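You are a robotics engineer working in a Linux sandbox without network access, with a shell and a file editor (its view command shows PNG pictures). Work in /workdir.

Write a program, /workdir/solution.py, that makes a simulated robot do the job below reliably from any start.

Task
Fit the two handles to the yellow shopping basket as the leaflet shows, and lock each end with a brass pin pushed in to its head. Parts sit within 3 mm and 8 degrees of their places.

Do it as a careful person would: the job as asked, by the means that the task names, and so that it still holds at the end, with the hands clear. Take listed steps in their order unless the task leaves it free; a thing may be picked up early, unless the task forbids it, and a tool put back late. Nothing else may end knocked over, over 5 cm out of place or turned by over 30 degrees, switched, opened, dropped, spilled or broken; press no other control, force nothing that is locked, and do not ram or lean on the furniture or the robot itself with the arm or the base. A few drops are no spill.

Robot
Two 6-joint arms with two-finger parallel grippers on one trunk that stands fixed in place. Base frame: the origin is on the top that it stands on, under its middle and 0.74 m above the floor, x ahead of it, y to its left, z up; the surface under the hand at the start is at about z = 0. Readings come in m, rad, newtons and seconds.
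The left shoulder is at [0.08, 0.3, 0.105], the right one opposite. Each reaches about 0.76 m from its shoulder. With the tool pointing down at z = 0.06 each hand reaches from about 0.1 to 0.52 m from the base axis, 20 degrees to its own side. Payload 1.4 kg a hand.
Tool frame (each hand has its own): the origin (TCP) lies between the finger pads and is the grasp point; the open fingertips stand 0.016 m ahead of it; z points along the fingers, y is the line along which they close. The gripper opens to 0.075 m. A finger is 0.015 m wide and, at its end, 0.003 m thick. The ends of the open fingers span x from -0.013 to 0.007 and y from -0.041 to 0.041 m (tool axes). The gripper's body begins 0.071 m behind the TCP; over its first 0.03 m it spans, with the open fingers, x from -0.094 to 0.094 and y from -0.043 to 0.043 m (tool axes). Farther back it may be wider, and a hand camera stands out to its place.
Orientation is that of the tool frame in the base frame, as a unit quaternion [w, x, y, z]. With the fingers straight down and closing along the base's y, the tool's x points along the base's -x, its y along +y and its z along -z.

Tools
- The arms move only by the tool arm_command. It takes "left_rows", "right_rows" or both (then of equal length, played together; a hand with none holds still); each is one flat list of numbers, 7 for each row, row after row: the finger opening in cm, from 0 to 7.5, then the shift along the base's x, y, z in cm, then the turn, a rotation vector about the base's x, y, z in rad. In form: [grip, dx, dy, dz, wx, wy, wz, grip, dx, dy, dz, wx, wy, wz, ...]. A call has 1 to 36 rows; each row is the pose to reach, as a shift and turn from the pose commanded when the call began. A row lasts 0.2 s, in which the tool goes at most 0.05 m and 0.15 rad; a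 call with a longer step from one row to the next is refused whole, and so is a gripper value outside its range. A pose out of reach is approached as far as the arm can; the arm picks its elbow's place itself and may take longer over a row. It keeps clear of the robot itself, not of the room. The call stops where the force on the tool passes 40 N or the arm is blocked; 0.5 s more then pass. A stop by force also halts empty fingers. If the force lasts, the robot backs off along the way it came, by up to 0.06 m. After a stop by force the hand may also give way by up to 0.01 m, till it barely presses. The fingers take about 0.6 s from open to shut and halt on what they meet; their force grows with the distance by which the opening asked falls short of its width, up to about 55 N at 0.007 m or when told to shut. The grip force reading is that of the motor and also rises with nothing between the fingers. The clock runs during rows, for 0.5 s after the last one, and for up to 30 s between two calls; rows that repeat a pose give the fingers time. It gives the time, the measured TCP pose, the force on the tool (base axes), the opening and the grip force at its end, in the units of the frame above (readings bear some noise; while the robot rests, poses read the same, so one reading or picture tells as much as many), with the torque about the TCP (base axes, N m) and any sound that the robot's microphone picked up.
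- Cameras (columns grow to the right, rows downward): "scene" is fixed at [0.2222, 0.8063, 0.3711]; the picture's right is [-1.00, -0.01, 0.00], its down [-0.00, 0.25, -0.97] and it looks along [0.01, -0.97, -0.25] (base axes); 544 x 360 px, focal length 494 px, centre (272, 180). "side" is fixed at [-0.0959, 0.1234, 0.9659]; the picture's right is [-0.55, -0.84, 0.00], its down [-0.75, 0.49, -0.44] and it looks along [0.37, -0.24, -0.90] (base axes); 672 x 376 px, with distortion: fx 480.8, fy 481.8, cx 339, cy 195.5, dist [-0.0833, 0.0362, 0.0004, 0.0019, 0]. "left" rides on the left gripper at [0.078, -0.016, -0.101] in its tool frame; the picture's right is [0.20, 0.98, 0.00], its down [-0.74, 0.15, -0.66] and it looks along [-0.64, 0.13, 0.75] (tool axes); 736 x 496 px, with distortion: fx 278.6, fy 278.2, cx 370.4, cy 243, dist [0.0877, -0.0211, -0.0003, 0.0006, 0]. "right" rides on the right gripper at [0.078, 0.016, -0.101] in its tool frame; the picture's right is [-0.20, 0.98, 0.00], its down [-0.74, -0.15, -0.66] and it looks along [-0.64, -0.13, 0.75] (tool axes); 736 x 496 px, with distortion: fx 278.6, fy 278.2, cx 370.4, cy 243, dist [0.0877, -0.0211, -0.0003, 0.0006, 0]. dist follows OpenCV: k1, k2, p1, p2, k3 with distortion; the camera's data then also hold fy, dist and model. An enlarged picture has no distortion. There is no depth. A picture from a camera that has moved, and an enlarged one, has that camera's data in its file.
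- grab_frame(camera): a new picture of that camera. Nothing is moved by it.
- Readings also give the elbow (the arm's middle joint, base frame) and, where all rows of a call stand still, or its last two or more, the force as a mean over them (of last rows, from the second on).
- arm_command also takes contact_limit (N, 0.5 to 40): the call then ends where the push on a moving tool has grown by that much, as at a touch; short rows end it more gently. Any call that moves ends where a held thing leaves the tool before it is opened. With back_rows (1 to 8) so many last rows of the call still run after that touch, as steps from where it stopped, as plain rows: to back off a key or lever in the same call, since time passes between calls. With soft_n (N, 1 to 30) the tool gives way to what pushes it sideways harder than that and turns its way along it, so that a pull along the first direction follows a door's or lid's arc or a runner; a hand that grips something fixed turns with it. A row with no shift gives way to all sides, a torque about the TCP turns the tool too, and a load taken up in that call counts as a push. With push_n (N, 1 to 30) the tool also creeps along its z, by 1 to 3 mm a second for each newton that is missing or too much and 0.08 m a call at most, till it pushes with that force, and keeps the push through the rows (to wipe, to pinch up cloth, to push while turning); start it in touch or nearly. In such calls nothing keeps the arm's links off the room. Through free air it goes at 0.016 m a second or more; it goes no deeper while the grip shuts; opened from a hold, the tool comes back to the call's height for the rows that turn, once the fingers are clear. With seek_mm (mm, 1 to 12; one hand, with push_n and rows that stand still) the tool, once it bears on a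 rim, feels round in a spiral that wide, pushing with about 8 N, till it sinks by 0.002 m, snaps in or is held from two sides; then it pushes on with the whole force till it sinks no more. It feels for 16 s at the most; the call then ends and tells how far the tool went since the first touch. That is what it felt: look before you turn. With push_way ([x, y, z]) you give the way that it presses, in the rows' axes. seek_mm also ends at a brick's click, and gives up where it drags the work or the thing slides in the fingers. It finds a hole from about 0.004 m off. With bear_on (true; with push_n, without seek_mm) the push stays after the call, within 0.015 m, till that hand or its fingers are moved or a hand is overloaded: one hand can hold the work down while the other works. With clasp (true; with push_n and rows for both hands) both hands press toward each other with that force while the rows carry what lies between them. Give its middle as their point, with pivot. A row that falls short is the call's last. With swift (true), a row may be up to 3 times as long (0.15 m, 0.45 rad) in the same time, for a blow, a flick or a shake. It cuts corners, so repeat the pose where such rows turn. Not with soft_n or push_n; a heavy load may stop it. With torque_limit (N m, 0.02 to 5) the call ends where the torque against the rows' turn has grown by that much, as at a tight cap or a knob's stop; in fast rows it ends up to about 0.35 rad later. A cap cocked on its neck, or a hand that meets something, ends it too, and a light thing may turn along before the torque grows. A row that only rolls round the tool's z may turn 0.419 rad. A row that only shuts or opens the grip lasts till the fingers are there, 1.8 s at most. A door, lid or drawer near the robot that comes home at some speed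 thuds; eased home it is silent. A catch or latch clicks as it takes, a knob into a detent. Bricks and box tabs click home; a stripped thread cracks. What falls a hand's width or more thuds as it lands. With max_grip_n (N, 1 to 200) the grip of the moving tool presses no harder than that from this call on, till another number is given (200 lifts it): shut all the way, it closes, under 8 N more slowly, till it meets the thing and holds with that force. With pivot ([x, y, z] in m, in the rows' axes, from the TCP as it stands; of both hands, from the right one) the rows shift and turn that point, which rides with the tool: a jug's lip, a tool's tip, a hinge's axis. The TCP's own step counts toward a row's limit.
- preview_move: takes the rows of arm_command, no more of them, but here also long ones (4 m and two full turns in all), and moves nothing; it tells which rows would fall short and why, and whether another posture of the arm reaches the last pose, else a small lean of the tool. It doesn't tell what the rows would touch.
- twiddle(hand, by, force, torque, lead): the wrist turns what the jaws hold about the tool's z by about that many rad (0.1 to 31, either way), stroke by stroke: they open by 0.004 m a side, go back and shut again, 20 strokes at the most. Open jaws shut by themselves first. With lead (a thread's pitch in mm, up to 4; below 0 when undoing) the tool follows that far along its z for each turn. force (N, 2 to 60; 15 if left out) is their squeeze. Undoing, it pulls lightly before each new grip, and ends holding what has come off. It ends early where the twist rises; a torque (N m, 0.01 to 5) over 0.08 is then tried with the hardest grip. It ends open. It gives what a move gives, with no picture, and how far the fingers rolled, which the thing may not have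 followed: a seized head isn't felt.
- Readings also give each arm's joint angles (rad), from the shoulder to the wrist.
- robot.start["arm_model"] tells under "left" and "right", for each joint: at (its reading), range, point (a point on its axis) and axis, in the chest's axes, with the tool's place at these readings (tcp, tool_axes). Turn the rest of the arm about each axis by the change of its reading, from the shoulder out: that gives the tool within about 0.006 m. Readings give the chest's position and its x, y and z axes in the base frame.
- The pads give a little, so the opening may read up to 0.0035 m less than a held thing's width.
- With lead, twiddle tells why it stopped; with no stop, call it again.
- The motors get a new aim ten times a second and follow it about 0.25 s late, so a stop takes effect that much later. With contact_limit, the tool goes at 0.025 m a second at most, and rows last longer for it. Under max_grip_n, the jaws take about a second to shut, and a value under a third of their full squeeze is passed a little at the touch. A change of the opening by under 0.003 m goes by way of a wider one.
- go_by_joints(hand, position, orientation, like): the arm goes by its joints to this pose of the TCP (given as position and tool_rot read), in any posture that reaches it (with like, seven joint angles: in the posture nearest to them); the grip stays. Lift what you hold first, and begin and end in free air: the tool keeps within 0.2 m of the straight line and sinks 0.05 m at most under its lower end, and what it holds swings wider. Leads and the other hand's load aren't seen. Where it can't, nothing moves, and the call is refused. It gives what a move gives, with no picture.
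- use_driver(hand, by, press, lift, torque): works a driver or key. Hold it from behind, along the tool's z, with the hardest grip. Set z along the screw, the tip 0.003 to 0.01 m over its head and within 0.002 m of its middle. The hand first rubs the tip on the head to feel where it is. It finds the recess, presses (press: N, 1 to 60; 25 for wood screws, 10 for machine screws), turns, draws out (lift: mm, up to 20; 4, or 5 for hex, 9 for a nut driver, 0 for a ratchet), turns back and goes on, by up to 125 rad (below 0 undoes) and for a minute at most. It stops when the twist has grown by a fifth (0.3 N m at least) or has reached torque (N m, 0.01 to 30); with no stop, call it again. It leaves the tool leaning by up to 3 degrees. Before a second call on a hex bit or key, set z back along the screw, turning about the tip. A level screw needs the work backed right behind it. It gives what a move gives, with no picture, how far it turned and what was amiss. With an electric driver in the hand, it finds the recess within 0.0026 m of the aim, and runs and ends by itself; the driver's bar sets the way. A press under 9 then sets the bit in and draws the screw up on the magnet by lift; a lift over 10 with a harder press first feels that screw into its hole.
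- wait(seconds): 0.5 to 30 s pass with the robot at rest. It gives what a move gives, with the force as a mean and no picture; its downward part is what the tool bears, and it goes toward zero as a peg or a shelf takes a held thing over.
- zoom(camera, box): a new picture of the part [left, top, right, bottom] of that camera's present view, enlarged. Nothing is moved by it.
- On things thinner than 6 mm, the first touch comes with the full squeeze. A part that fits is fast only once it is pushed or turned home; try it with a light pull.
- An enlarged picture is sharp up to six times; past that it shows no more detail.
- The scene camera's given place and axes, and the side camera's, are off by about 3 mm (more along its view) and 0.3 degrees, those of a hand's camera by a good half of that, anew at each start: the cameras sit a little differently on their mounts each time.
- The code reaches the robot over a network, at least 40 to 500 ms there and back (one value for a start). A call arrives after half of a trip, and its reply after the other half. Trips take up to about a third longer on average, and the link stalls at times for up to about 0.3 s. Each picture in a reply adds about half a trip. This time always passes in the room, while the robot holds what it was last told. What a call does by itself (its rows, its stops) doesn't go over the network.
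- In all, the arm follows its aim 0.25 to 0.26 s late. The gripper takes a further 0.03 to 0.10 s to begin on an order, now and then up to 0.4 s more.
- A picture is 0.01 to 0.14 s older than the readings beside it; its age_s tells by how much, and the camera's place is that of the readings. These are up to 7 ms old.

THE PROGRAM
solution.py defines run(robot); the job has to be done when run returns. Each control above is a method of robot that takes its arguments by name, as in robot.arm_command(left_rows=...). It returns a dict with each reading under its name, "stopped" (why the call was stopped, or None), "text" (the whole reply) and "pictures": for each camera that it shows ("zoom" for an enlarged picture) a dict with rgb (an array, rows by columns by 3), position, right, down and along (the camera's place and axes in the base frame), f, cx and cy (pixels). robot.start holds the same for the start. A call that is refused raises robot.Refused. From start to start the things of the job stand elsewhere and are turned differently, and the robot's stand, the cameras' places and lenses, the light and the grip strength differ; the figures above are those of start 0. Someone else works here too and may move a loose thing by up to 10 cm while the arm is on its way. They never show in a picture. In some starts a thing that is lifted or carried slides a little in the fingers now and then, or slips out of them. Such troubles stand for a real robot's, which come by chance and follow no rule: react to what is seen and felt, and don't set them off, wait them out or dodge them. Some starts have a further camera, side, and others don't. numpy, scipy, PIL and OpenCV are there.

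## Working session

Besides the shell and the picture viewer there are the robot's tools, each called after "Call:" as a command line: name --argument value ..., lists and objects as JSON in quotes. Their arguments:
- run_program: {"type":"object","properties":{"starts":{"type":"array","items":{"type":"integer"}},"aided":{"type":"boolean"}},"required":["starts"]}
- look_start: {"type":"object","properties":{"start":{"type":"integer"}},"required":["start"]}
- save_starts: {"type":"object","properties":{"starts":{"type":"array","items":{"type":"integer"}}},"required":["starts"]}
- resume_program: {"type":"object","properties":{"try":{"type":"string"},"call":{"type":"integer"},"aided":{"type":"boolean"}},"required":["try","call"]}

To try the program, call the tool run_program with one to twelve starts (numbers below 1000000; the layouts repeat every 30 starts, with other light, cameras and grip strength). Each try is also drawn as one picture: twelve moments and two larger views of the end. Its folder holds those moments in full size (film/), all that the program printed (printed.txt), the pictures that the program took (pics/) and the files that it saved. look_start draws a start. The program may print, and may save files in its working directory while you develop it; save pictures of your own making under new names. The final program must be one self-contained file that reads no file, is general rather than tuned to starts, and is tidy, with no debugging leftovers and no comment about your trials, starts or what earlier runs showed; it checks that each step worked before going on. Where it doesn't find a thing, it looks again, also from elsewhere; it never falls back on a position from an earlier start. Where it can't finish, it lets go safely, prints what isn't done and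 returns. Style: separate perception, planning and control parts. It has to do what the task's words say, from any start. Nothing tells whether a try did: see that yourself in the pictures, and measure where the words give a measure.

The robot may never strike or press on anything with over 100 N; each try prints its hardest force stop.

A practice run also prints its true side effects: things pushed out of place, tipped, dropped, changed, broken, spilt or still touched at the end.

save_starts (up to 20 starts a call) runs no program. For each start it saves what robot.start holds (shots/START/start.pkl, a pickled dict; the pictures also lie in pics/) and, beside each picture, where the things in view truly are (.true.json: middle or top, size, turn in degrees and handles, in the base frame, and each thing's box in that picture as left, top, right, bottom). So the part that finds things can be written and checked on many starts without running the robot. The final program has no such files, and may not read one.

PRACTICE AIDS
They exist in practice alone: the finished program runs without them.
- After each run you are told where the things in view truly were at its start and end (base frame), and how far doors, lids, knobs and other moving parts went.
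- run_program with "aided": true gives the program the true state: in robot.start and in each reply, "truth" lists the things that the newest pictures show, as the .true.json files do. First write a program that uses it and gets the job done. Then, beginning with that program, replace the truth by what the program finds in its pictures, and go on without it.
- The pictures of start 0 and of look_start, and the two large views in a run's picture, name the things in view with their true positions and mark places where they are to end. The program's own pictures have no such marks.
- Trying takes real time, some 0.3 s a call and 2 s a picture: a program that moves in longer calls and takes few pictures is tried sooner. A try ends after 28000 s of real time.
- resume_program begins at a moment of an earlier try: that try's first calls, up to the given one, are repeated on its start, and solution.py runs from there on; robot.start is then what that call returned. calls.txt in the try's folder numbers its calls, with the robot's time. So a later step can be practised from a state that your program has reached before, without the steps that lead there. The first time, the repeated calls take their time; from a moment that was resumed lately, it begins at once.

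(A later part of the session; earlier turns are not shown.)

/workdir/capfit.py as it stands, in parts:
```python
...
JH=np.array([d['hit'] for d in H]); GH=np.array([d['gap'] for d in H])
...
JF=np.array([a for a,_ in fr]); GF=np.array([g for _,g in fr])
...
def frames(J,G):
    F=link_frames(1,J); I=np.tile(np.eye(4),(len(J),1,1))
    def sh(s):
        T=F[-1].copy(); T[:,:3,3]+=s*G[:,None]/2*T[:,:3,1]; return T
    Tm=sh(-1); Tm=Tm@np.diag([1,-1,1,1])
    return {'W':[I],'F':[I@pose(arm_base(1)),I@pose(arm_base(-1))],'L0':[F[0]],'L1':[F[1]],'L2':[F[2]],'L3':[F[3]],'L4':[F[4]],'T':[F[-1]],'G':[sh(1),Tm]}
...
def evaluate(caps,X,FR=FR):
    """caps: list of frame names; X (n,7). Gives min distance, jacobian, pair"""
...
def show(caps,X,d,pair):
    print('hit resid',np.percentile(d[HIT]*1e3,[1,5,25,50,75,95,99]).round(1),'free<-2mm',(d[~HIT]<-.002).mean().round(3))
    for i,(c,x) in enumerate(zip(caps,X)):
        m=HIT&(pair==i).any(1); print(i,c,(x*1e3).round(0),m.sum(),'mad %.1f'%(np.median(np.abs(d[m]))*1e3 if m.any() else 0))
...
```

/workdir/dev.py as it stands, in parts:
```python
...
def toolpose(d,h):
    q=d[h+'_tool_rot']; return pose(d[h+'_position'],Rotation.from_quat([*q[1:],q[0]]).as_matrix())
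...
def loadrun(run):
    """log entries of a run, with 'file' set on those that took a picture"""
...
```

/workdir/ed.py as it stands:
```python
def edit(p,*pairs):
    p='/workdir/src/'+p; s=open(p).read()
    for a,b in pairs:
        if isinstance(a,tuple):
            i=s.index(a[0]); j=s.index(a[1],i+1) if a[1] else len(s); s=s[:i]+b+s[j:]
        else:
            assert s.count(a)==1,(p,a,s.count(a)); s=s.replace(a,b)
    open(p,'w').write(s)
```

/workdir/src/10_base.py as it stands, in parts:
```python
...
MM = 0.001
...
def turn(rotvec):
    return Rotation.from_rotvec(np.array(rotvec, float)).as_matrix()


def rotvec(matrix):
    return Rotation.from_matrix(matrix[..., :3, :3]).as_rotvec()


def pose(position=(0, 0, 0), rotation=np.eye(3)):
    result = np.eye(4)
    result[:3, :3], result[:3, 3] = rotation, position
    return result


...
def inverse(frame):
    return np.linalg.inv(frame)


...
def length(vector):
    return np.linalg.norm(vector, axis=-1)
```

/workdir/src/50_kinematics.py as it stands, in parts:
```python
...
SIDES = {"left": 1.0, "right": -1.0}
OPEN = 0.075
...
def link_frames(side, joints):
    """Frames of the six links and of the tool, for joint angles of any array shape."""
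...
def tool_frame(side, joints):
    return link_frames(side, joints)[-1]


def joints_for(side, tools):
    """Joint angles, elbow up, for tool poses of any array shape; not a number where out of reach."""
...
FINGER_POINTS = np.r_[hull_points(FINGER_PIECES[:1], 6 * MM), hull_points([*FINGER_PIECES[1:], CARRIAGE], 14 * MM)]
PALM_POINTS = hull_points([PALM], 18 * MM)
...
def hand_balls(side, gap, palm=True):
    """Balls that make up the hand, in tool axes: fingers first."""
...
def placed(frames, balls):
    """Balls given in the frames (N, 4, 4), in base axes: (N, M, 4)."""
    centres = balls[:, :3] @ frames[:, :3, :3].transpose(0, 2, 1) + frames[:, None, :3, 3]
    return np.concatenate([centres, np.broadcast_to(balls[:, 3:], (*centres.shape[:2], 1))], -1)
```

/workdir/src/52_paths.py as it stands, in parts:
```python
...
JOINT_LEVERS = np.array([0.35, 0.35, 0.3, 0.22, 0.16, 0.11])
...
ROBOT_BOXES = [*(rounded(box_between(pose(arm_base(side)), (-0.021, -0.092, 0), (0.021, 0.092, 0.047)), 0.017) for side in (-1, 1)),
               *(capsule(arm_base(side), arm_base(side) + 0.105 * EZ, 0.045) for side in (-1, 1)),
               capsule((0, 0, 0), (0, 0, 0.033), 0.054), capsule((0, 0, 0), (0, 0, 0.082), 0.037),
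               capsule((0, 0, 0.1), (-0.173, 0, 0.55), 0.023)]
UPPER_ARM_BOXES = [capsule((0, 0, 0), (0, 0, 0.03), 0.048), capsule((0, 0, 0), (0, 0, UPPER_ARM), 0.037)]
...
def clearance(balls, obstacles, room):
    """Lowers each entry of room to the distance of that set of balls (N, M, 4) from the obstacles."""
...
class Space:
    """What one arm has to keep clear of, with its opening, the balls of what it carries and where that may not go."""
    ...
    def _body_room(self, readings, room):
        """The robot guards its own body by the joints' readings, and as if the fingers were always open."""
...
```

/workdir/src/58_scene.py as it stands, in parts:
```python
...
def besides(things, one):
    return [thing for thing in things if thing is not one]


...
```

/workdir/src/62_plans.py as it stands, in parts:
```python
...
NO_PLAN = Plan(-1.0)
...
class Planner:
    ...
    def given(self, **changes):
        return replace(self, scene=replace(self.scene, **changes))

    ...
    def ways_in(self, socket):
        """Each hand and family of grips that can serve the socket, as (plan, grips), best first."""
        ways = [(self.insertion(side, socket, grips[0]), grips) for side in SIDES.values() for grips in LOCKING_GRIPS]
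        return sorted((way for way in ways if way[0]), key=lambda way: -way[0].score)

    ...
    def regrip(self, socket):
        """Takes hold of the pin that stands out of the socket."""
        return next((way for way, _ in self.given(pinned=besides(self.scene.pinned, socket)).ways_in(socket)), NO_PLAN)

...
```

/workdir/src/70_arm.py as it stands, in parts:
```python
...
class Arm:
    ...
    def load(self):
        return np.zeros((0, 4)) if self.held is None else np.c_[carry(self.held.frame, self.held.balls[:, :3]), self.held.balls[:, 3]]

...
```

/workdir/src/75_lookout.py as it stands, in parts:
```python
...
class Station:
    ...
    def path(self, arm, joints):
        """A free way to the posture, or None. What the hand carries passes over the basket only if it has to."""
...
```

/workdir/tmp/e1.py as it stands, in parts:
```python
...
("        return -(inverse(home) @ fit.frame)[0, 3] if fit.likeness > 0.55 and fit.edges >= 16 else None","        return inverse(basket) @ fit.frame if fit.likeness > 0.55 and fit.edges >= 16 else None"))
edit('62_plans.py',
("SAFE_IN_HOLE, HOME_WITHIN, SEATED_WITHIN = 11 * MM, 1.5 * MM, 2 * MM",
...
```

```bash
cd /workdir; python - <<'E'
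import sys; sys.path.insert(0,'/workdir')
from ed import edit
edit('62_plans.py',("self.given(pinned=besides(self.scene.pinned, socket)).ways_in(socket)), NO_PLAN)","self.ways_in(socket)), NO_PLAN)"))
E
cat scenes.py; cat simplan.py; cat tmp/blk.py; cat exp_prev.py; grep -n "STEP\|TROUBLE\|call" runs/029_start48/trace.txt | cut -c1-220 | tail -40
```

```text
from layouts import *
import time
def truthscene(s):
    t=alltruth(s); g=lambda n:[x for x in t if x['name']==n]
    F=lambda x,z=0:upright(*x['centre'][:2],wrap(np.radians(x['yaw']+90),np.pi),z)
    sc=Scene(F(g('shopping basket')[0])); sc.handles=[F(x,STORED_Z) for x in g('basket handle')]
    sc.holders=[F(x) for x in g('handle holder')]
    for h in sc.handles:
        if not any(length(h[:2,3]-o[:2,3])<.04 for o in sc.holders): sc.holders.append(h@pose((0,HOLDER_OFFSET*np.sign(h[1,3]-sc.basket[1,3]),-STORED_Z)))
    sc.pins=[upright(*x['centre'][:2],np.radians(x['yaw']+90),.0055)@pose((-.008,0,0)) for x in g('brass pin') if x['tilt']>45]+[pose((*x['centre'][:2],HANGING_Z),TIP_DOWN) for x in g('brass pin') if x['tilt']<45]
    l=g('leaflet'); lf=F(l[0])@pose((-.0965,0,0)) if l else pose((.5,0,0))
    sc.others=[wall_box(-.56),*leaflet_boxes(lf)]+[Box(upright(*x['centre'][:2],np.radians(x['yaw']),x['centre'][2]),np.array(x['size'])/2+.004) for x in t if x['name'] not in('shopping basket','basket handle','handle holder','brass pin','leaflet')]
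    return sc
def planner(sc,seed=0): return Planner(sc,{1:np.zeros(6),-1:np.zeros(6)},np.random.default_rng(seed))
def loadscene(run,i=0):
    k=pickle.load(open(run+'/scenes.pkl','rb'))[i]; d=dict(k['scene']); d['others']=[Box(*b) for b in d['others']]
    c=Calibration(); c.state=k['state']; c.covariance=k['cov']
    return Planner(Scene(**d),{s:c.offsets(s) for s in(1,-1)},np.random.default_rng(0))
from scenes import *
def gname(g):
    for i,F in enumerate(LOCKING_GRIPS):
        if g in F: return 'f%d.%d'%(i,F.index(g))
    return 'p%.0f'%(g.penalty*1e3)
def options(P):
    sc=P.scene
    if len(sc.fitted)<2:
        yield 'H',P.next_handle(); yield 'B',P.make_room(); return
    todo=[(f,e) for f in sc.fitted for e in(-1,1) if (f,e) not in sc.pinned]
    todo=[t for t in todo if t[0]==todo[0][0]]
    yield 'P',best_of([P.lock(t) for t in todo])
    for t in todo: yield 's',P.stage(t)
    yield 'B',P.make_room(todo[0])
def simulate(P):
    o=[]
    for _ in range(20):
        sc=P.scene
        if len(sc.fitted)==2 and (len(sc.pinned)==4 or not sc.pins): break
        c=next(((k,p,l) for l,Q in(('',P),('!',P.lenient())) for k,p in options(Q) if p),None)
        if c is None: o.append('FAIL'); break
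        k,p,l=c; t=l+k+'LR'[p.side<0]
        if k=='H': o.append(t+'(%s,%.0f)'%(gname(p.grip),p.room*1e3)); P=P.without(p.thing).given(fitted=sc.fitted+[face_of(sc.basket,p.goal)])
        if k=='P':
            so=socket_of(sc.basket,p.goal); o.append(t+'(%s,%.0f)'%(gname(p.grip),p.room*1e3)); P=P.without(p.thing).given(pinned=sc.pinned+[so])
            if not P.push(so): o[-1]+='nopush'
        if k=='s': o.append(t+'(%s)'%gname(p.grip)); P=P.given(pins=besides(sc.pins,p.thing)+[p.goal])
        if k=='B': o.append(t+str((mmdeg(p.goal)-mmdeg(sc.basket))[[0,1,5]].round().astype(int).tolist())); P=P.given(basket=p.goal)
    return o
if __name__=='__main__':
    for s in eval(sys.argv[1]):
        t0=time.time(); print(s,*simulate(planner(truthscene(s))),'%.0fs'%(time.time()-t0),flush=True)
from dev import *
def body(side,T):
    j=joints_for(side,T); S=Space(side,[],[],OPEN); return S._body_room(j[None],np.full(1,.05))[0]
for r in sys.argv[1:]:
    L=loadrun('runs/'+r)
    for p,e in zip(L,L[1:]):
        if e['name']=='arm_command' and "would meet" in e['text']:
            h='left' if 'left_rows' in e['kw'] else 'right'; side=SIDES[h]; T0=toolpose(p['read'],h); T1=toolpose(e['read'],h)
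            rows=np.reshape(e['kw'][h+'_rows'],(-1,7)); Ts=[pose(T0[:3,3]+x[1:4]/100,turn(x[4:])@T0[:3,:3]) for x in rows]
            import re; m=re.search(r'row (\d+): the arm would meet[^)]*',e['text'])
            print(r,e['n'],m.group(0)[:7],m.group(0)[-28:],'rooms',[round(body(side,T)*1e3) for T in Ts][-6:],'end',round(body(side,T1)*1e3),(T1[:3,3]*1e3).round(),'z',T1[:3,2].round(2),'y',T1[:3,1].round(2))
LIMIT=900
import re
def go(robot):
    S=Station(robot); rng=np.random.default_rng()
    for arm in S.arms.values(): arm.travel([arm.joints, arm.joints - (0, 0.25, 0, 0, 0, 0), rest_joints(arm.side)], strict=False)
    out=[]; t0=_time.time()
    while _time.time()-t0<420:
        side=1.0 if rng.random()<.8 else -1.0; arm=S.arms[side]; gap=rng.choice([0.0,0.022,0.034]); arm.opening=gap
        sp=Space(side,[],gap); hand=hand_balls(side,gap)
        N=60
        P=rng.uniform((0.0,-0.12,0.0),(0.27,0.5,0.2),(N,3))*(1,side,1); P[:,2]=0.012+P[:,2]*(rng.random(N)<.5)
        R=[turn(np.r_[rng.normal(size=2)*.33,0])@turn(rng.uniform(-np.pi,np.pi)*EZ)@FINGERS_DOWN for _ in range(N)]
        T=np.array([pose(p,r) for p,r in zip(P,R)]); J=joints_for(side,T); ok=joint_room(J)>0.04; T,J=T[ok],J[ok]
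        if not len(T): continue
        room=sp._body_room(J,hand,0.06); ok=(room>-0.015)&(room<0.03)
        if not ok.any(): continue
        B=T[ok][0]
        D=unit(rng.normal(size=(12,3))+(0,0,.3)); D[:,2]=np.abs(D[:,2])
        A=np.array([shifted(B,0.07*d) for d in D]); JA=joints_for(side,A); ok=joint_room(JA)>0.05
        if not ok.any(): continue
        ra=sp._body_room(JA[ok],hand,0.1); i=ra.argmax()
        if ra[i]<0.04: continue
        d=D[ok][i]; line=np.array([shifted(B,s*d) for s in np.arange(0.07,-0.035,-0.004)]); JL=joints_for(side,line)
        n=np.argmax(np.r_[joint_room(JL)<0.01,True]); line,JL=line[:n],JL[:n]
        if n<10: continue
        way=list(tool_frame(side,np.linspace(arm.angles,JL[0],9)[1:-1]))
        try: r=robot.r.preview_move(**arm.rows(arm.reading,way+list(line)))
        except robot.Refused as e: out.append(dict(refused=str(e))); continue
        out.append(dict(side=side,gap=gap,J=JL,text=r['text'],skip=len(way)))
    pickle.dump(out,open('probe.pkl','wb')); print(len(out))
29:60 161s STEP seat_handle 1.0 room 0.022 [-36.4   0.  100.7   0.  140.    0. ] penalty 0.0016 0.007
63:117 234s STEP seat_handle -1.0 room 0.022 [-21.4   0.  110.    0.  150.    0. ] penalty 0.0016 0.007
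94:166 293s STEP insert_pin -1.0 room 0.0128 [  -0.1   -0.    11.4 -178.9    0.    20.4] penalty 0.0007 0.007
121:221 375s STEP shift_pin 1.0 room -1.0 [   8.3    0.2   10.6  127.3 -127.3   -0. ] penalty 0.007 0.007
127:252 424s STEP insert_pin 1.0 room 0.0167 [ -7.1   0.   11.3 179.   -0.   18.8] penalty 0.0006 0.007
152:302 489s STEP slide_basket 1.0 room -1.0 [-105.     5.6   95.9  116.4  116.4  -20.5] penalty 0.0008 0.007
157:312 539s STEP shift_pin 1.0 room -1.0 [   0.4   -0.    11.5 -178.5    0.    23.5] penalty 0.0076 0.007
163:343 585s STEP insert_pin -1.0 room 0.0181 [ -7.1   0.   11.3 179.   -0.   18.8] penalty 0.0006 0.007
188:393 658s STEP shift_pin 1.0 room -1.0 [   8.3   -4.4   11.3 -119.3 -119.3  -15.7] penalty 0.0073 0.003
190:398 680s    [call arm_command None {'left hand out of reach, approached as far as the arm can': "row 3 (row 3: the arm would meet the robot's body; short by 0.007 m and 0.0 rad)"} ]
191:398 680s TROUBLE the left arm was stopped: out of reach
192:399 681s    [call arm_command None {'left hand out of reach, approached as far as the arm can': "row 1 (row 1: the arm would meet the robot's body; short by 0.005 m and 0.0 rad)"} ]
216:441 774s STEP shift_pin 1.0 room -1.0 [   8.3   -4.4   11.3 -119.3 -119.3  -15.7] penalty 0.0073 0.003
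218:445 798s    [call arm_command None {'left hand out of reach, approached as far as the arm can': "row 3 (row 3: the arm would meet the robot's body; short by 0.006 m and 0.0 rad)"} ]
219:445 798s TROUBLE the left arm was stopped: out of reach
244:487 874s STEP shift_pin 1.0 room -1.0 [   8.3   -4.4   11.3 -119.3 -119.3  -15.7] penalty 0.0073 0.003
246:491 903s    [call arm_command None {'left hand out of reach, approached as far as the arm can': "row 3 (row 3: the arm would meet the robot's body; short by 0.006 m and 0.0 rad)"} ]
247:491 903s TROUBLE the left arm was stopped: out of reach
272:535 996s STEP shift_pin 1.0 room -1.0 [   8.3   -4.4   11.3 -119.3 -119.3  -15.7] penalty 0.0073 0.003
274:539 1022s    [call arm_command None {'left hand out of reach, approached as far as the arm can': "row 3 (row 3: the arm would meet the robot's body; short by 0.005 m and 0.0 rad)"} ]
275:539 1022s TROUBLE the left arm was stopped: out of reach
303:585 1116s STEP shift_pin 1.0 room -1.0 [   8.3   -4.4   11.3 -119.3 -119.3  -15.7] penalty 0.0073 0.003
305:589 1139s    [call arm_command None {'left hand out of reach, approached as far as the arm can': "row 3 (row 3: the arm would meet the robot's body; short by 0.009 m and 0.0 rad)"} ]
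306:589 1139s TROUBLE the left arm was stopped: out of reach
307:590 1140s    [call arm_command None {'left hand out of reach, approached as far as the arm can': "row 1 (row 1: the arm would meet the robot's body; short by 0.007 m and 0.0 rad)"} ]
332:637 1256s STEP shift_pin 1.0 room -1.0 [   8.3   -4.4   11.3 -119.3 -119.3  -15.7] penalty 0.0073 0.003
334:641 1279s    [call arm_command None {'left hand out of reach, approached as far as the arm can': "row 2 (row 2: the arm would meet the robot's body; short by 0.008 m and 0.0 rad)"} ]
335:641 1279s TROUBLE the left arm was stopped: out of reach
```

View /workdir/shots/18/pics/000_scene.png

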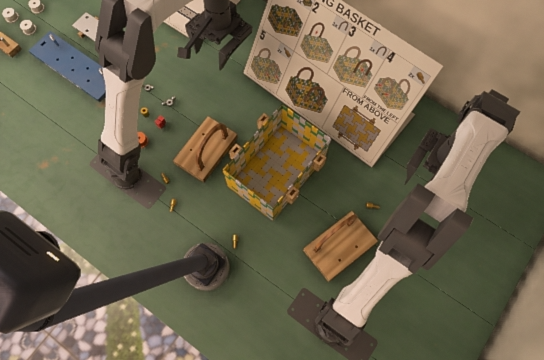

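```bash
cd /workdir; cat probe.py; cat capfit.py; ls runs | grep 028; python tmp/blk.py 029_start48 029_start51 029_start40 029_start47 029_start41 029_start33 029_start42 2>&1 | cut -c1-220
```

```text
from dev import *
import re,collections
def loadprobes(pat='runs/028_*'):
    D=[]; why=collections.Counter()
    for f in sorted(glob.glob(pat+'/probe.pkl')):
        for e in pickle.load(open(f,'rb')):
            if 'refused' in e: why['refused']+=1; continue
            m=re.search(r'row ([\d, ]+)\(row (\d+): (.*?); short by ([\d.]+) m and ([\d.]+)',e['text'])
            J=e['J']*([e['side'],1,1,1,e['side'],e['side']]); base=dict(run=f,gap=e['gap'],side=e['side'])
            if not m: why['free']+=1; D.append(dict(base,free=J,hit=None)); continue
            rows=[int(x)-e['skip']-1 for x in m[1].replace(' ','').split(',') if x]
            if 'body' not in m[3]: why[m[3][:20]]+=1; continue
            if rows[0]<1: why['early']+=1; continue
            k=rows[0]; s=float(m[4]); why['hit']+=1
            a=np.clip(k-s/0.004,0,k); i=int(a); j=J[i]+(a-i)*(J[min(i+1,len(J)-1)]-J[i])
            D.append(dict(base,free=J[:max(i-1,0)],hit=j,short=s,rot=float(m[5]),first=J[k]))
    return D,why
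if __name__=='__main__':
    D,why=loadprobes(); print(why)
    H=[d for d in D if d['hit'] is not None]
    print(collections.Counter(d['short'] for d in H).most_common(12)); print(collections.Counter(d['rot'] for d in H))
    for d in H: d['room']=Space(1,[],d['gap'])._body_room(d['hit'][None],hand_balls(1,d['gap']),0.1)[0]
    for r in sorted({d['run'] for d in H}): print(r,np.percentile([d['room']*1e3 for d in H if d['run']==r],[1,10,25,50,75,90,99]).round(1))
    for s in(1,-1): print(s,np.percentile([d['room']*1e3 for d in H if d['side']==s],[1,10,25,50,75,90,99]).round(1))
from probe import *
D,_=loadprobes(); H=[d for d in D if d['hit'] is not None]
JH=np.array([d['hit'] for d in H]); GH=np.array([d['gap'] for d in H])
rng=np.random.default_rng(0)
fr=[(d['free'][i],d['gap']) for d in D if len(d['free']) for i in ({len(d['free'])-1,len(d['free'])*3//4,len(d['free'])//2} if d['hit'] is None else {max(0,len(d['free'])-3)})]
JF=np.array([a for a,_ in fr]); GF=np.array([g for _,g in fr])
J=np.r_[JH,JF]; G=np.full(len(JH)+len(JF),0.075); HIT=np.arange(len(J))<len(JH)
def frames(J,G):
    F=link_frames(1,J); I=np.tile(np.eye(4),(len(J),1,1))
    def sh(s):
        T=F[-1].copy(); T[:,:3,3]+=s*G[:,None]/2*T[:,:3,1]; return T
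    Tm=sh(-1); Tm=Tm@np.diag([1,-1,1,1])
    return {'W':[I],'F':[I@pose(arm_base(1)),I@pose(arm_base(-1))],'L0':[F[0]],'L1':[F[1]],'L2':[F[2]],'L3':[F[3]],'L4':[F[4]],'T':[F[-1]],'G':[sh(1),Tm]}
FR=frames(J,G)
def segseg(a,b,c,d):
    u,v,w=b-a,d-c,a-c; A=(u*u).sum(-1)+1e-12;B=(u*v).sum(-1);C=(v*v).sum(-1)+1e-12;Dd=(u*w).sum(-1);E=(v*w).sum(-1)
    s=np.clip((B*E-C*Dd)/(A*C-B*B+1e-14),0,1); t=np.clip((B*s+E)/C,0,1); s=np.clip((B*t-Dd)/A,0,1)
    n=w+s[...,None]*u-t[...,None]*v; return length(n),unit(n),s,t
MOV=('T','G','L3','L4')
def evaluate(caps,X,FR=FR):
    """caps: list of frame names; X (n,7). Gives min distance, jacobian, pair"""
    N=len(FR['W'][0]); best=np.full(N,9.); Jac=np.zeros((N,len(caps),7)); pair=np.zeros((N,2),int)
    E=[[(T,T[:,:3,:3]@x[:3]+T[:,:3,3],T[:,:3,:3]@x[3:6]+T[:,:3,3]) for T in FR[c]] for c,x in zip(caps,X)]
    for i,ci in enumerate(caps):
        if ci not in MOV: continue
        for k,ck in enumerate(caps):
            if ck in MOV or (ck=='L2' and ci in('L3','L4')): continue
            for Ti,a,b in E[i]:
                for Tk,c,d in E[k]:
                    lo=length((a+b-c-d)/2)-length(X[i,:3]-X[i,3:6])/2-length(X[k,:3]-X[k,3:6])/2-X[i,6]-X[k,6]; r=np.flatnonzero(lo<best)
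                    dist,n,s,t=segseg(a[r],b[r],c[r],d[r]); dist=dist-X[i,6]-X[k,6]; m=dist<best[r]; r=r[m]
                    if not len(r): continue
                    best[r]=dist[m]; Jac[r]=0; pair[r]=i,k
                    ni=np.einsum('nj,njk->nk',n[m],Ti[r,:3,:3]); nk=-np.einsum('nj,njk->nk',n[m],Tk[r,:3,:3]); s,t=s[m,None],t[m,None]
                    Jac[r,i]=np.c_[ni*(1-s),ni*s,-np.ones(len(r))]; Jac[r,k]=np.c_[nk*(1-t),nk*t,-np.ones(len(r))]
    return best,Jac.reshape(N,-1),pair
def cost(d,c): return np.log1p((np.where(HIT,d,np.minimum(d,0))/c)**2).mean()
def fit(caps,X,its=30,c=0.004,mask=None):
    lam=1.; d,Jm,pair=evaluate(caps,X)
    for _ in range(its):
        w=(HIT|(d<0))/(1+(d/c)**2); A=Jm.T@(Jm*w[:,None]); g=Jm.T@(w*d)
        for _ in range(6):
            Xn=X-np.linalg.solve(A+lam*np.eye(len(g)),g).reshape(X.shape); dn,Jn,pn=evaluate(caps,Xn)
            if cost(dn,c)<cost(d,c): X,d,Jm,pair=Xn,dn,Jn,pn; lam=max(lam/3,1e-3); break
            lam*=5
        else: break
    return X,d,pair
def show(caps,X,d,pair):
    print('hit resid',np.percentile(d[HIT]*1e3,[1,5,25,50,75,95,99]).round(1),'free<-2mm',(d[~HIT]<-.002).mean().round(3))
    for i,(c,x) in enumerate(zip(caps,X)):
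        m=HIT&(pair==i).any(1); print(i,c,(x*1e3).round(0),m.sum(),'mad %.1f'%(np.median(np.abs(d[m]))*1e3 if m.any() else 0))
if __name__=='__main__':
    init=[('G',(0,3,10,-25,10,-45,8)),('T',(-80,0,-70,0,0,-70,35)),('T',(-44,0,-100,-44,0,-180,32)),('T',(86,-18,-105,86,-18,-115,19)),('T',(0,0,-110,80,-17,-110,7)),('L3',(35,0,-25,60,0,-74,35)),
      ('F',(0,-90,0,0,90,0,35)),('F',(0,0,20,0,0,60,45)),('L0',(10,0,80,20,0,110,45)),('L1',(0,0,30,0,0,264,42)),('W',(0,0,0,0,0,70,50)),('W',(0,0,50,-170,0,550,27))]
    caps=[c for c,_ in init]; X=np.array([x for _,x in init])*1e-3
    for c in(.015,.006,.003): X,d,pair=fit(caps,X,25,c)
    show(caps,X,d,pair); pickle.dump((caps,X),open('tmp/caps.pkl','wb'))
028_start11
028_start18
028_start19
028_start23
028_start3
028_start5
029_start48 398 row 3:  short by 0.007 m and 0.0 rad rooms [15, 15, 14, 12] end 13 [108. 210.  60.] z [-0.21  0.05 -0.98] y [ 0.35  0.94 -0.03]
029_start48 399 row 1:  short by 0.005 m and 0.0 rad rooms [12, 11, 11, 9, 8] end 13 [108. 210.  60.] z [-0.21  0.05 -0.98] y [ 0.35  0.94 -0.03]
029_start48 445 row 3:  short by 0.006 m and 0.0 rad rooms [15, 15, 15, 13] end 14 [108. 209.  59.] z [-0.22  0.05 -0.98] y [ 0.35  0.94 -0.03]
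029_start48 491 row 3:  short by 0.006 m and 0.0 rad rooms [14, 14, 14, 12] end 13 [107. 209.  60.] z [-0.22  0.05 -0.97] y [ 0.35  0.94 -0.03]
029_start48 539 row 3:  short by 0.005 m and 0.0 rad rooms [14, 14, 14, 13, 12] end 13 [108. 209.  64.] z [-0.21  0.05 -0.98] y [ 0.35  0.94 -0.02]
029_start48 589 row 3:  short by 0.009 m and 0.0 rad rooms [13, 13, 13, 12] end 13 [109. 210.  62.] z [-0.21  0.05 -0.98] y [ 0.34  0.94 -0.03]
029_start48 590 row 1:  short by 0.007 m and 0.0 rad rooms [12, 11, 11, 9, 8] end 13 [109. 210.  62.] z [-0.21  0.05 -0.98] y [ 0.34  0.94 -0.03]
029_start48 641 row 2:  short by 0.008 m and 0.0 rad rooms [13, 14, 14, 13] end 12 [108. 208.  71.] z [-0.21  0.05 -0.98] y [ 0.35  0.94 -0.03]
029_start51 625 row 1:  short by 0.003 m and 0.0 rad rooms [12] end 12 [184. 321.  35.] z [-0.08  0.36 -0.93] y [0.83 0.54 0.14]
029_start51 626 row 1:  short by 0.004 m and 0.0 rad rooms [12] end 12 [184. 321.  35.] z [-0.08  0.36 -0.93] y [0.83 0.54 0.14]
029_start51 629 row 1:  ort by 0.005 m and 0.017 rad rooms [10] end 13 [186. 319.  38.] z [-0.07  0.35 -0.94] y [0.83 0.54 0.14]
029_start51 630 row 1:  short by 0.004 m and 0.0 rad rooms [11] end 13 [186. 319.  38.] z [-0.07  0.35 -0.94] y [0.83 0.54 0.14]
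029_start51 631 row 1:  short by 0.004 m and 0.0 rad rooms [11] end 13 [186. 319.  38.] z [-0.07  0.35 -0.94] y [0.83 0.54 0.14]
029_start51 632 row 1:  short by 0.004 m and 0.0 rad rooms [11] end 13 [186. 319.  38.] z [-0.07  0.35 -0.94] y [0.83 0.54 0.14]
029_start51 633 row 1:  short by 0.004 m and 0.0 rad rooms [11] end 13 [186. 319.  38.] z [-0.07  0.35 -0.94] y [0.83 0.54 0.14]
029_start51 634 row 1:  short by 0.004 m and 0.0 rad rooms [11] end 13 [186. 319.  38.] z [-0.07  0.35 -0.94] y [0.83 0.54 0.14]
029_start51 637 row 1:  ort by 0.006 m and 0.017 rad rooms [10] end 9 [181. 320.  40.] z [-0.09  0.36 -0.93] y [0.83 0.54 0.13]
029_start51 698 row 1:  short by 0.003 m and 0.0 rad rooms [13] end 12 [185. 320.  34.] z [-0.08  0.35 -0.93] y [0.84 0.53 0.13]
029_start51 701 row 1:  ort by 0.007 m and 0.017 rad rooms [10] end 14 [187. 317.  38.] z [-0.06  0.35 -0.94] y [0.83 0.53 0.14]
029_start51 761 row 1:  short by 0.003 m and 0.0 rad rooms [11] end 12 [185. 321.  33.] z [-0.07  0.36 -0.93] y [0.83 0.54 0.14]
029_start51 762 row 1:  short by 0.003 m and 0.0 rad rooms [11] end 12 [185. 321.  33.] z [-0.07  0.36 -0.93] y [0.83 0.54 0.14]
029_start51 765 row 1:  ort by 0.005 m and 0.017 rad rooms [10] end 13 [186. 320.  36.] z [-0.07  0.35 -0.93] y [0.83 0.54 0.14]
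029_start51 766 row 1:  short by 0.004 m and 0.0 rad rooms [11] end 13 [186. 320.  36.] z [-0.07  0.35 -0.93] y [0.83 0.54 0.14]
029_start51 767 row 1:  short by 0.004 m and 0.0 rad rooms [11] end 13 [186. 320.  36.] z [-0.07  0.35 -0.93] y [0.83 0.54 0.14]
029_start51 768 row 1:  short by 0.004 m and 0.0 rad rooms [11] end 13 [186. 320.  36.] z [-0.07  0.35 -0.93] y [0.83 0.54 0.14]
029_start51 769 row 1:  short by 0.005 m and 0.0 rad rooms [11] end 13 [186. 320.  36.] z [-0.07  0.35 -0.93] y [0.83 0.54 0.14]
029_start51 770 row 1:  short by 0.004 m and 0.0 rad rooms [11] end 13 [186. 320.  36.] z [-0.07  0.35 -0.93] y [0.83 0.54 0.14]
029_start51 773 row 1:  ort by 0.007 m and 0.035 rad rooms [10] end 8 [181. 321.  40.] z [-0.09  0.36 -0.93] y [0.83 0.54 0.13]
029_start40 385 row 2:  ort by 0.003 m and 0.017 rad rooms [6, -4] end 0 [ 74. -16. 110.] z [-0.21 -0.42 -0.88] y [ 0.27 -0.89  0.36]
029_start40 387 row 1:  ort by 0.003 m and 0.017 rad rooms [-4] end 0 [ 74. -16. 110.] z [-0.21 -0.42 -0.88] y [ 0.27 -0.89  0.36]
029_start40 391 row 1:  ort by 0.013 m and 0.052 rad rooms [-18] end 0 [ 74. -16. 110.] z [-0.21 -0.42 -0.88] y [ 0.27 -0.89  0.36]
029_start40 393 row 1:  short by 0.008 m and 0.0 rad rooms [-3, -4, -5] end 0 [ 74. -16. 110.] z [-0.21 -0.42 -0.88] y [ 0.27 -0.89  0.36]
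```

```bash
cd /workdir; cat > tmp/pr.py <<'E'
import sys; sys.path.insert(0,'/workdir')
from capfit import *
print(len(JH),len(JF))
S=Space(1,[],[],OPEN); d=S._body_room(J,np.full(len(J),.05))
print('current hit',np.percentile(d[HIT]*1e3,[1,5,25,50,75,90,95,99]).round(1),'free<0',(d[~HIT]<0).mean(),'free<3',(d[~HIT]<.003).mean())
caps,X=pickle.load(open('tmp/caps.pkl','rb')); dd,_,pair=evaluate(caps,X); show(caps,X,dd,pair)
B=[]
for r,ns in(('029_start48',(398,641)),('029_start51',(625,)),('029_start40',(385,))):
    L=loadrun('runs/'+r); B+=[joints_for(1,toolpose(L[n-1]['read'],'left')) for n in ns]
B=np.array(B); print(B); print(evaluate(caps,X,frames(B,np.full(len(B),.075)))[::2])
E
python tmp/pr.py
```

```text
3138 5260
current hit [-12.   -7.5  -3.   -0.6   1.6   3.7   5.1   8. ] free<0 0.04752851711026616 free<3 0.09391634980988593
hit resid [-11.8  -5.5  -1.8   0.1   2.    5.5   9.1] free<-2mm 0.017
0 G [ -5.  -3.   2.  -2.  17. -64.  18.] 1490 mad 1.8
1 T [-75. -47. -64. -71.  48. -62.  25.] 674 mad 2.9
2 T [ -39.    1.  -99.  -45.   -0. -195.   35.] 44 mad 0.9
3 T [  75.  -14. -114.   88.  -19. -111.   18.] 804 mad 1.6
4 T [  -0.   10. -123.   86.  -31. -100.    5.] 95 mad 2.0
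5 L3 [ -2. -17. -81.  88. -15. -86.  17.] 31 mad 0.8
6 F [  4. -74.  40.   1.  72.  41.  36.] 1099 mad 2.2
7 F [-48. -38. -19. -13.   6.  34.  45.] 1 mad 0.0
8 L0 [  6.   9. 107.  18.  -2. 103.  46.] 865 mad 1.4
9 L1 [  1.   4.  32. -54.   0. 259.  42.] 289 mad 1.4
10 W [ 6.  0. 35. -7. -1. 60. 43.] 670 mad 2.5
11 W [  16.    1.   56. -166.    2.  551.   15.] 214 mad 1.6
[[-0.7467 -0.3068  2.407   1.2345 -0.1077  0.3782]
 [-0.7528 -0.3207  2.3673  1.28   -0.1092  0.3869]
 [-0.4211 -0.1896  2.4834  1.0767  0.2985 -0.519 ]
 [-1.5413 -0.1889  2.1119  0.7748 -0.2242 -1.3159]]
(array([0.0086, 0.01  , 0.0123, 0.002 ]), array([[ 0,  6],
       [ 0,  8],
       [ 3,  9],
       [ 1, 11]]))
```

```bash
cd /workdir; cat > tmp/cmd.py <<'E'
import sys; sys.path.insert(0,'/workdir')
from dev import *
def body(side,T):
    j=joints_for(side,T); S=Space(side,[],[],OPEN); return S._body_room(j[None],np.full(1,.05))[0]
r=sys.argv[1]; L=loadrun('runs/'+r); h='left'; side=1
import re
S0=pickle.load(open('shots/18/start.pkl','rb'))
C=None
for p,e in zip(L,L[1:]):
    if e['name']=='arm_command' and h+'_rows' in e['kw']:
        if C is None: C=toolpose(p['read'],h)
        x=np.reshape(e['kw'][h+'_rows'],(-1,7))[-1]; C=pose(C[:3,3]+x[1:4]/100,turn(x[4:])@C[:3,:3]); T=toolpose(e['read'],h)
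        if e['n']<int(sys.argv[2]) and (e['n']>int(sys.argv[2])-60 or e['n']<40): print(e['n'],((C-T)[:3,3]*1e3).round(1),(rotvec(C@inverse(T))*57.3).round(1),'dq',(joints_for(side,C)-joints_for(side,T)).round(3),round(body(side,T)*1e3),round(body(side,C)*1e3),'reach' in e['text'])
E
python tmp/cmd.py 029_start48 402
```

```text
3 [ 0.8 -0.2  0.2] [ 0.3 -0.2 -0.3] dq [-0.006  0.003 -0.002 -0.003  0.004 -0.002] 41 43 False
5 [-2.2 -1.3  0.8] [-0.1  0.2 -0.4] dq [-0.014 -0.002 -0.001 -0.004  0.002  0.012] 50 50 False
7 [-0.5  0.3 -1.5] [-0.3 -0.2  0.3] dq [ 0.002 -0.012  0.014 -0.01  -0.001  0.007] 50 50 False
9 [-1.4  0.5 -0.7] [-0.   0.3 -0.3] dq [ 0.009  0.    -0.001  0.007 -0.011 -0.011] 50 50 False
17 [-0.7 -0.7 -0.3] [-0.1 -0.2 -0.3] dq [-0.002 -0.005  0.006 -0.005 -0.003 -0.001] 50 50 False
21 [ 0.  -1.1 -1.3] [ 0.5  0.1 -0.4] dq [-0.011  0.003  0.004 -0.     0.007 -0.   ] 50 50 False
22 [-0.1 -1.  -0.4] [ 0.3 -0.3  0.2] dq [-0.009  0.006  0.002  0.001  0.011  0.011] 50 50 False
27 [-1.5 -0.4 -0.3] [-0.4  0.3  0.2] dq [-0.002 -0.002  0.001  0.002 -0.003  0.01 ] 50 50 False
28 [-0.2 -0.9  0.4] [-0.6  0.1 -0.2] dq [ 0.005 -0.004  0.008 -0.009 -0.013  0.003] 50 50 False
33 [-1.6  0.8 -2.3] [0.4 0.2 0.3] dq [-0.006 -0.007  0.013 -0.001  0.012  0.004] 50 50 False
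34 [-1.5 -0.6 -2.7] [0.3 0.1 0.4] dq [-0.019 -0.007  0.014  0.001  0.019  0.018] 50 50 False
36 [-1.4 -1.  -1.1] [-0.1 -0.2 -0.4] dq [ 0.003 -0.009  0.011 -0.003 -0.008 -0.006] 50 50 False
37 [-0.3 -1.   0.3] [-0.7 -0.3  0.2] dq [-0.001 -0.01   0.015 -0.016 -0.008  0.016] 50 50 False
39 [ 0.  -1.2 -0.9] [-0.1 -0.3 -0.3] dq [-0.003 -0.007  0.013 -0.012 -0.003  0.   ] 50 50 False
344 [ 0.7 -0.2 -1.9] [-0.2  0.4 -0.1] dq [ 0.001  0.004  0.003  0.001 -0.003  0.001] 50 50 False
395 [-0.8  0.2 -1.7] [ 0.1  0.5 -0.4] dq [-0.001  0.009  0.005 -0.004 -0.003 -0.006] 16 16 False
398 [ -2.6   0.5 -15.6] [ 0.1  0.6 -0.5] dq [-0.007  0.025  0.052 -0.068 -0.005 -0.003] 13 12 True
399 [-2.7  1.1 16.4] [ 0.1  0.6 -0.5] dq [-0.005 -0.019 -0.051  0.079 -0.005 -0.005] 13 9 True
400 [-3.8  1.2 17.3] [0.4 0.2 0.1] dq [ 0.005  0.042 -0.115  0.075  0.003 -0.007] 50 50 False
401 [-4.   1.5 16.6] [-0.2  0.1 -0.2] dq [ 0.025  0.043 -0.113  0.081 -0.02  -0.022] 50 50 False
```

```bash
cd /workdir; cat >> tmp/pr.py <<'E'
for b in B[[0,2]]:
    dist=length((J-b)*JOINT_LEVERS); i=np.argsort(dist)[:10]
    print(b)
    for k in i: print('  %.0f'%(dist[k]*1e3),HIT[k],'%.0f'%(d[k]*1e3),J[k].round(2))
o=np.flatnonzero(HIT&(d>.008)); T=tool_frame(1,J[o])
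for k,t in zip(o,T): print('%.0f'%(d[k]*1e3),'%.0f'%(dd[k]*1e3),pair[k],J[k].round(2),(t[:3,3]*1e3).round(),H[k]['short'],H[k]['rot'],H[k]['run'][9:17])
E
python tmp/pr.py | tail -58
```

```text
 [-0.4211 -0.1896  2.4834  1.0767  0.2985 -0.519 ]
 [-1.5413 -0.1889  2.1119  0.7748 -0.2242 -1.3159]]
(array([0.0086, 0.01  , 0.0123, 0.002 ]), array([[ 0,  6],
       [ 0,  8],
       [ 3,  9],
       [ 1, 11]]))
[-0.7467 -0.3068  2.407   1.2345 -0.1077  0.3782]
  48 False 18 [-0.75 -0.34  2.3   1.31 -0.03  0.62]
  52 False 19 [-0.75 -0.27  2.39  1.24  0.16  0.61]
  56 True 3 [-0.7  -0.41  2.34  1.34 -0.03  0.58]
  57 False 13 [-0.72 -0.3   2.3   1.2   0.16  0.24]
  59 True -2 [-0.68 -0.34  2.36  1.17  0.17  0.19]
  60 True 2 [-0.83 -0.32  2.43  1.27  0.14  0.68]
  65 False 7 [-0.67 -0.19  2.4   1.06 -0.01  0.23]
  69 False 17 [-0.75 -0.4   2.26  1.31  0.09  0.2 ]
  76 True -6 [-0.65 -0.22  2.48  1.01 -0.    0.2 ]
  78 False 35 [-0.79 -0.29  2.18  1.28  0.09  0.24]
[-0.4211 -0.1896  2.4834  1.0767  0.2985 -0.519 ]
  34 False 18 [-0.44 -0.24  2.42  0.98  0.32 -0.47]
  47 True 4 [-0.51 -0.26  2.45  1.    0.32 -0.39]
  56 False 15 [-0.51 -0.25  2.43  0.92  0.37 -0.4 ]
  57 False 14 [-0.54 -0.17  2.51  1.    0.21 -0.78]
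  61 False 3 [-0.29 -0.17  2.57  1.    0.3  -0.76]
  67 True -3 [-0.56 -0.24  2.58  1.01  0.21 -0.77]
  67 False 16 [-0.53 -0.07  2.41  0.95  0.33 -0.42]
  68 True 1 [-0.57 -0.12  2.46  0.95  0.33 -0.37]
  69 True 5 [-0.31 -0.19  2.6   0.9   0.15 -0.58]
  70 True 2 [-0.53 -0.32  2.48  0.94  0.37 -0.38]
8 4 [0 6] [-0.65 -0.2   2.44  1.24 -0.33 -1.66] [148. 218.  27.] 0.006 0.0 start11/
10 -3 [1 8] [ 0.37 -0.86  2.79  0.95 -0.22 -1.84] [193. 357.  12.] 0.005 0.0 start11/
11 1 [3 8] [ 0.56 -0.38  2.83  0.6  -0.67  0.26] [206. 258.   0.] 0.004 0.0 start11/
11 3 [4 9] [-0.28 -0.62  2.38  1.31 -0.18 -0.62] [155. 268.  89.] 0.004 0.0 start11/
10 38 [2 6] [-1.02  0.38  3.02 -1.27 -0.49  1.88] [114.  -8.   3.] 0.003 0.0 start11/
8 2 [0 6] [-0.84 -0.06  2.43  1.12  0.14  1.29] [129. 196.  10.] 0.003 0.0 start11/
9 3 [ 1 10] [-1.43  0.41  2.01  1.23 -0.06 -1.15] [119. 106.   1.] 0.006 0.0 start18/
11 2 [3 8] [-0.09 -0.55  2.77  0.67 -0.47  0.3 ] [177. 202.   9.] 0.003 0.0 start18/
8 2 [0 6] [-1.3  -0.28  2.4   1.07 -0.29  0.47] [ 33. 150.  57.] 0.003 0.0 start18/
9 -0 [0 6] [-1.08 -0.01  2.43  1.14  0.2   0.95] [106. 211.  12.] 0.008 0.0 start18/
11 4 [1 8] [ 0.51 -1.07  2.74  0.94  0.11  1.71] [219. 360.  61.] 0.007 0.0 start19/
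9 4 [4 9] [ 0.24 -0.41  2.35  1.32 -0.34 -0.71] [166. 297.  79.] 0.006 0.0 start19/
8 4 [0 6] [-0.1  -0.2   2.63  1.01 -0.78 -1.28] [147. 204.  10.] 0.005 0.0 start19/
8 2 [1 6] [-1.27 -0.71  2.7   0.78 -0.15 -1.7 ] [135. 122.  36.] 0.006 0.0 start19/
9 4 [3 8] [ 0.27 -0.48  2.68  0.77 -0.23  0.34] [201. 285.   8.] 0.007 0.0 start19/
9 0 [1 8] [ 0.24 -0.74  2.72  0.95 -0.12 -1.74] [198. 358.  20.] 0.004 0.0 start23/
8 4 [0 6] [-0.95 -0.5   2.63  0.86  0.18  1.3 ] [143. 163.  15.] 0.005 0.0 start23/
9 2 [3 8] [ 0.03 -0.09  2.76  0.56  0.84 -0.48] [164. 440.  12.] 0.006 0.0 start23/
8 -1 [0 6] [-1.49 -0.77  2.55  1.07  0.25  1.48] [ 71. 143.  68.] 0.003 0.0 start23/
11 -7 [ 1 11] [-1.67 -0.26  2.2   0.85 -0.11 -0.87] [50. 40. 90.] 0.004 0.0 start23/
9 2 [0 6] [-1.17 -0.    2.35  1.13 -0.53 -1.31] [ 72. 148.  19.] 0.006 0.0 start23/
8 -3 [0 6] [-1.51 -0.69  2.55  1.04  0.29  1.54] [ 77. 140.  57.] 0.004 0.0 start3/p
9 1 [3 8] [ 0.15 -0.68  2.77  0.63 -0.06  0.35] [218. 299.   5.] 0.006 0.0 start3/p
9 5 [1 8] [-0.26 -1.09  2.71  0.95 -0.03  1.6 ] [206. 211.  76.] 0.005 0.0 start3/p
10 2 [0 6] [ 1.32  0.04  2.36  1.24 -0.39 -1.27] [112. 402.  21.] 0.005 0.0 start3/p
9 5 [0 6] [-1.74 -0.34  2.33  1.35 -0.21 -0.7 ] [ 36. 203.  78.] 0.007 0.0 start3/p
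8 3 [0 6] [-1.23 -0.19  2.33  1.22 -0.12  1.33] [ 52. 140.  57.] 0.003 0.0 start5/p
8 4 [0 6] [-0.91  0.14  2.22  1.38 -0.21  1.36] [ 84. 146.  51.] 0.004 0.0 start5/p
10 4 [3 8] [-0.46 -0.7   2.81  0.6   0.31 -0.57] [227. 299.  11.] 0.006 0.0 start5/p
9 -0 [0 6] [-1.39 -0.27  2.41  1.05  0.06  1.18] [ 60. 138.  36.] 0.007 0.0 start5/p
```

```bash
cd /workdir; cat > tmp/blk2.py <<'E'
import sys; sys.path.insert(0,'/workdir')
from dev import *
import re
def parts(side,T,gap):
    fr=link_frames(side,joints_for(side,T)[None]); hand=hand_balls(side,gap,palm=False); hand[:,3]=np.maximum(hand[:,3]-3*MM,0)
    nf=2*len(FINGER_POINTS); out=[]
    for name,b in(('fing',hand[:nf]),('palm',np.c_[PALM_POINTS,0*PALM_POINTS[:,0]]),('rest',hand[nf:])):
        r=[clearance(placed(fr[-1],b),[x],np.full(1,.09))[0] for x in ROBOT_BOXES]+[clearance(placed(inverse(fr[1])@fr[-1],b),[x],np.full(1,.09))[0] for x in UPPER_ARM_BOXES]
        out.append('%s %d:%.0f'%(name,np.argmin(r),min(r)*1e3))
    return out
for r in sorted(glob.glob('runs/02[0-9]_*'))+sorted(glob.glob('runs/0[3-9][0-9]_*')):
    try: L=pickle.load(open(r+'/dump.pkl','rb'))
    except Exception: continue
    last=None
    for p,e in zip(L,L[1:]):
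        if e['name']=='arm_command' and "would meet" in e['text']:
            h='left' if 'left_rows' in e['kw'] else 'right'; side=SIDES[h]; T0=toolpose(p['read'],h); T1=toolpose(e['read'],h); gap=e['read'][h+'_finger_gap']
            rows=np.reshape(e['kw'][h+'_rows'],(-1,7)); m=re.search(r'row ([\d, ]+)\(row (\d+): the arm would meet([^;]*); short by ([\d.]+)',e['text'])
            if not m or int(m[1].split(',')[-1])!=len(rows): continue
            if last is not None and length((T1-last)[:3,3])<.01: continue
            last=T1
            print(r[5:],e['n'],h,'gap %.0f'%(gap*1e3),m[3],'| open',parts(side,T1,OPEN)[0],'| gap',*parts(side,T1,gap),joints_for(side,T1).round(2))
E
python tmp/blk2.py
```

```text
025_start19 145 left gap 14  the robot's body | open fing 0:90 | gap fing 0:90 palm 0:90 rest 7:69 [-1.24 -0.66  2.3   0.61  0.1   0.12]
025_start19 166 left gap 14  the robot's body | open fing 0:90 | gap fing 0:90 palm 0:90 rest 7:60 [-1.3  -0.72  2.33  0.64  0.16  0.17]
026_start11 553 left gap 21  the robot's body | open fing 1:-9 | gap fing 1:11 palm 1:28 rest 7:60 [-1.31 -0.47  2.55  1.01 -0.01  1.17]
026_start19 316 right gap 26  the robot's body | open fing 7:8 | gap fing 0:6 palm 7:6 rest 0:31 [ 1.49 -0.7   2.67  0.91 -0.42 -0.9 ]
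026_start19 538 left gap 22  the robot's body | open fing 1:-3 | gap fing 1:8 palm 1:10 rest 7:40 [-1.86 -0.71  2.7   0.78  0.31  0.79]
026_start23 445 right gap 22  the robot's body | open fing 3:8 | gap fing 3:28 palm 3:24 rest 3:65 [1.38 0.91 0.84 1.24 0.04 1.75]
029_start40 385 left gap 10  the robot's body | open fing 6:0 | gap fing 6:-3 palm 6:9 rest 6:25 [-1.54 -0.19  2.11  0.77 -0.22 -1.32]
029_start51 625 left gap 22  the robot's body | open fing 7:12 | gap fing 7:29 palm 7:24 rest 7:15 [-0.42 -0.19  2.48  1.08  0.3  -0.52]
```

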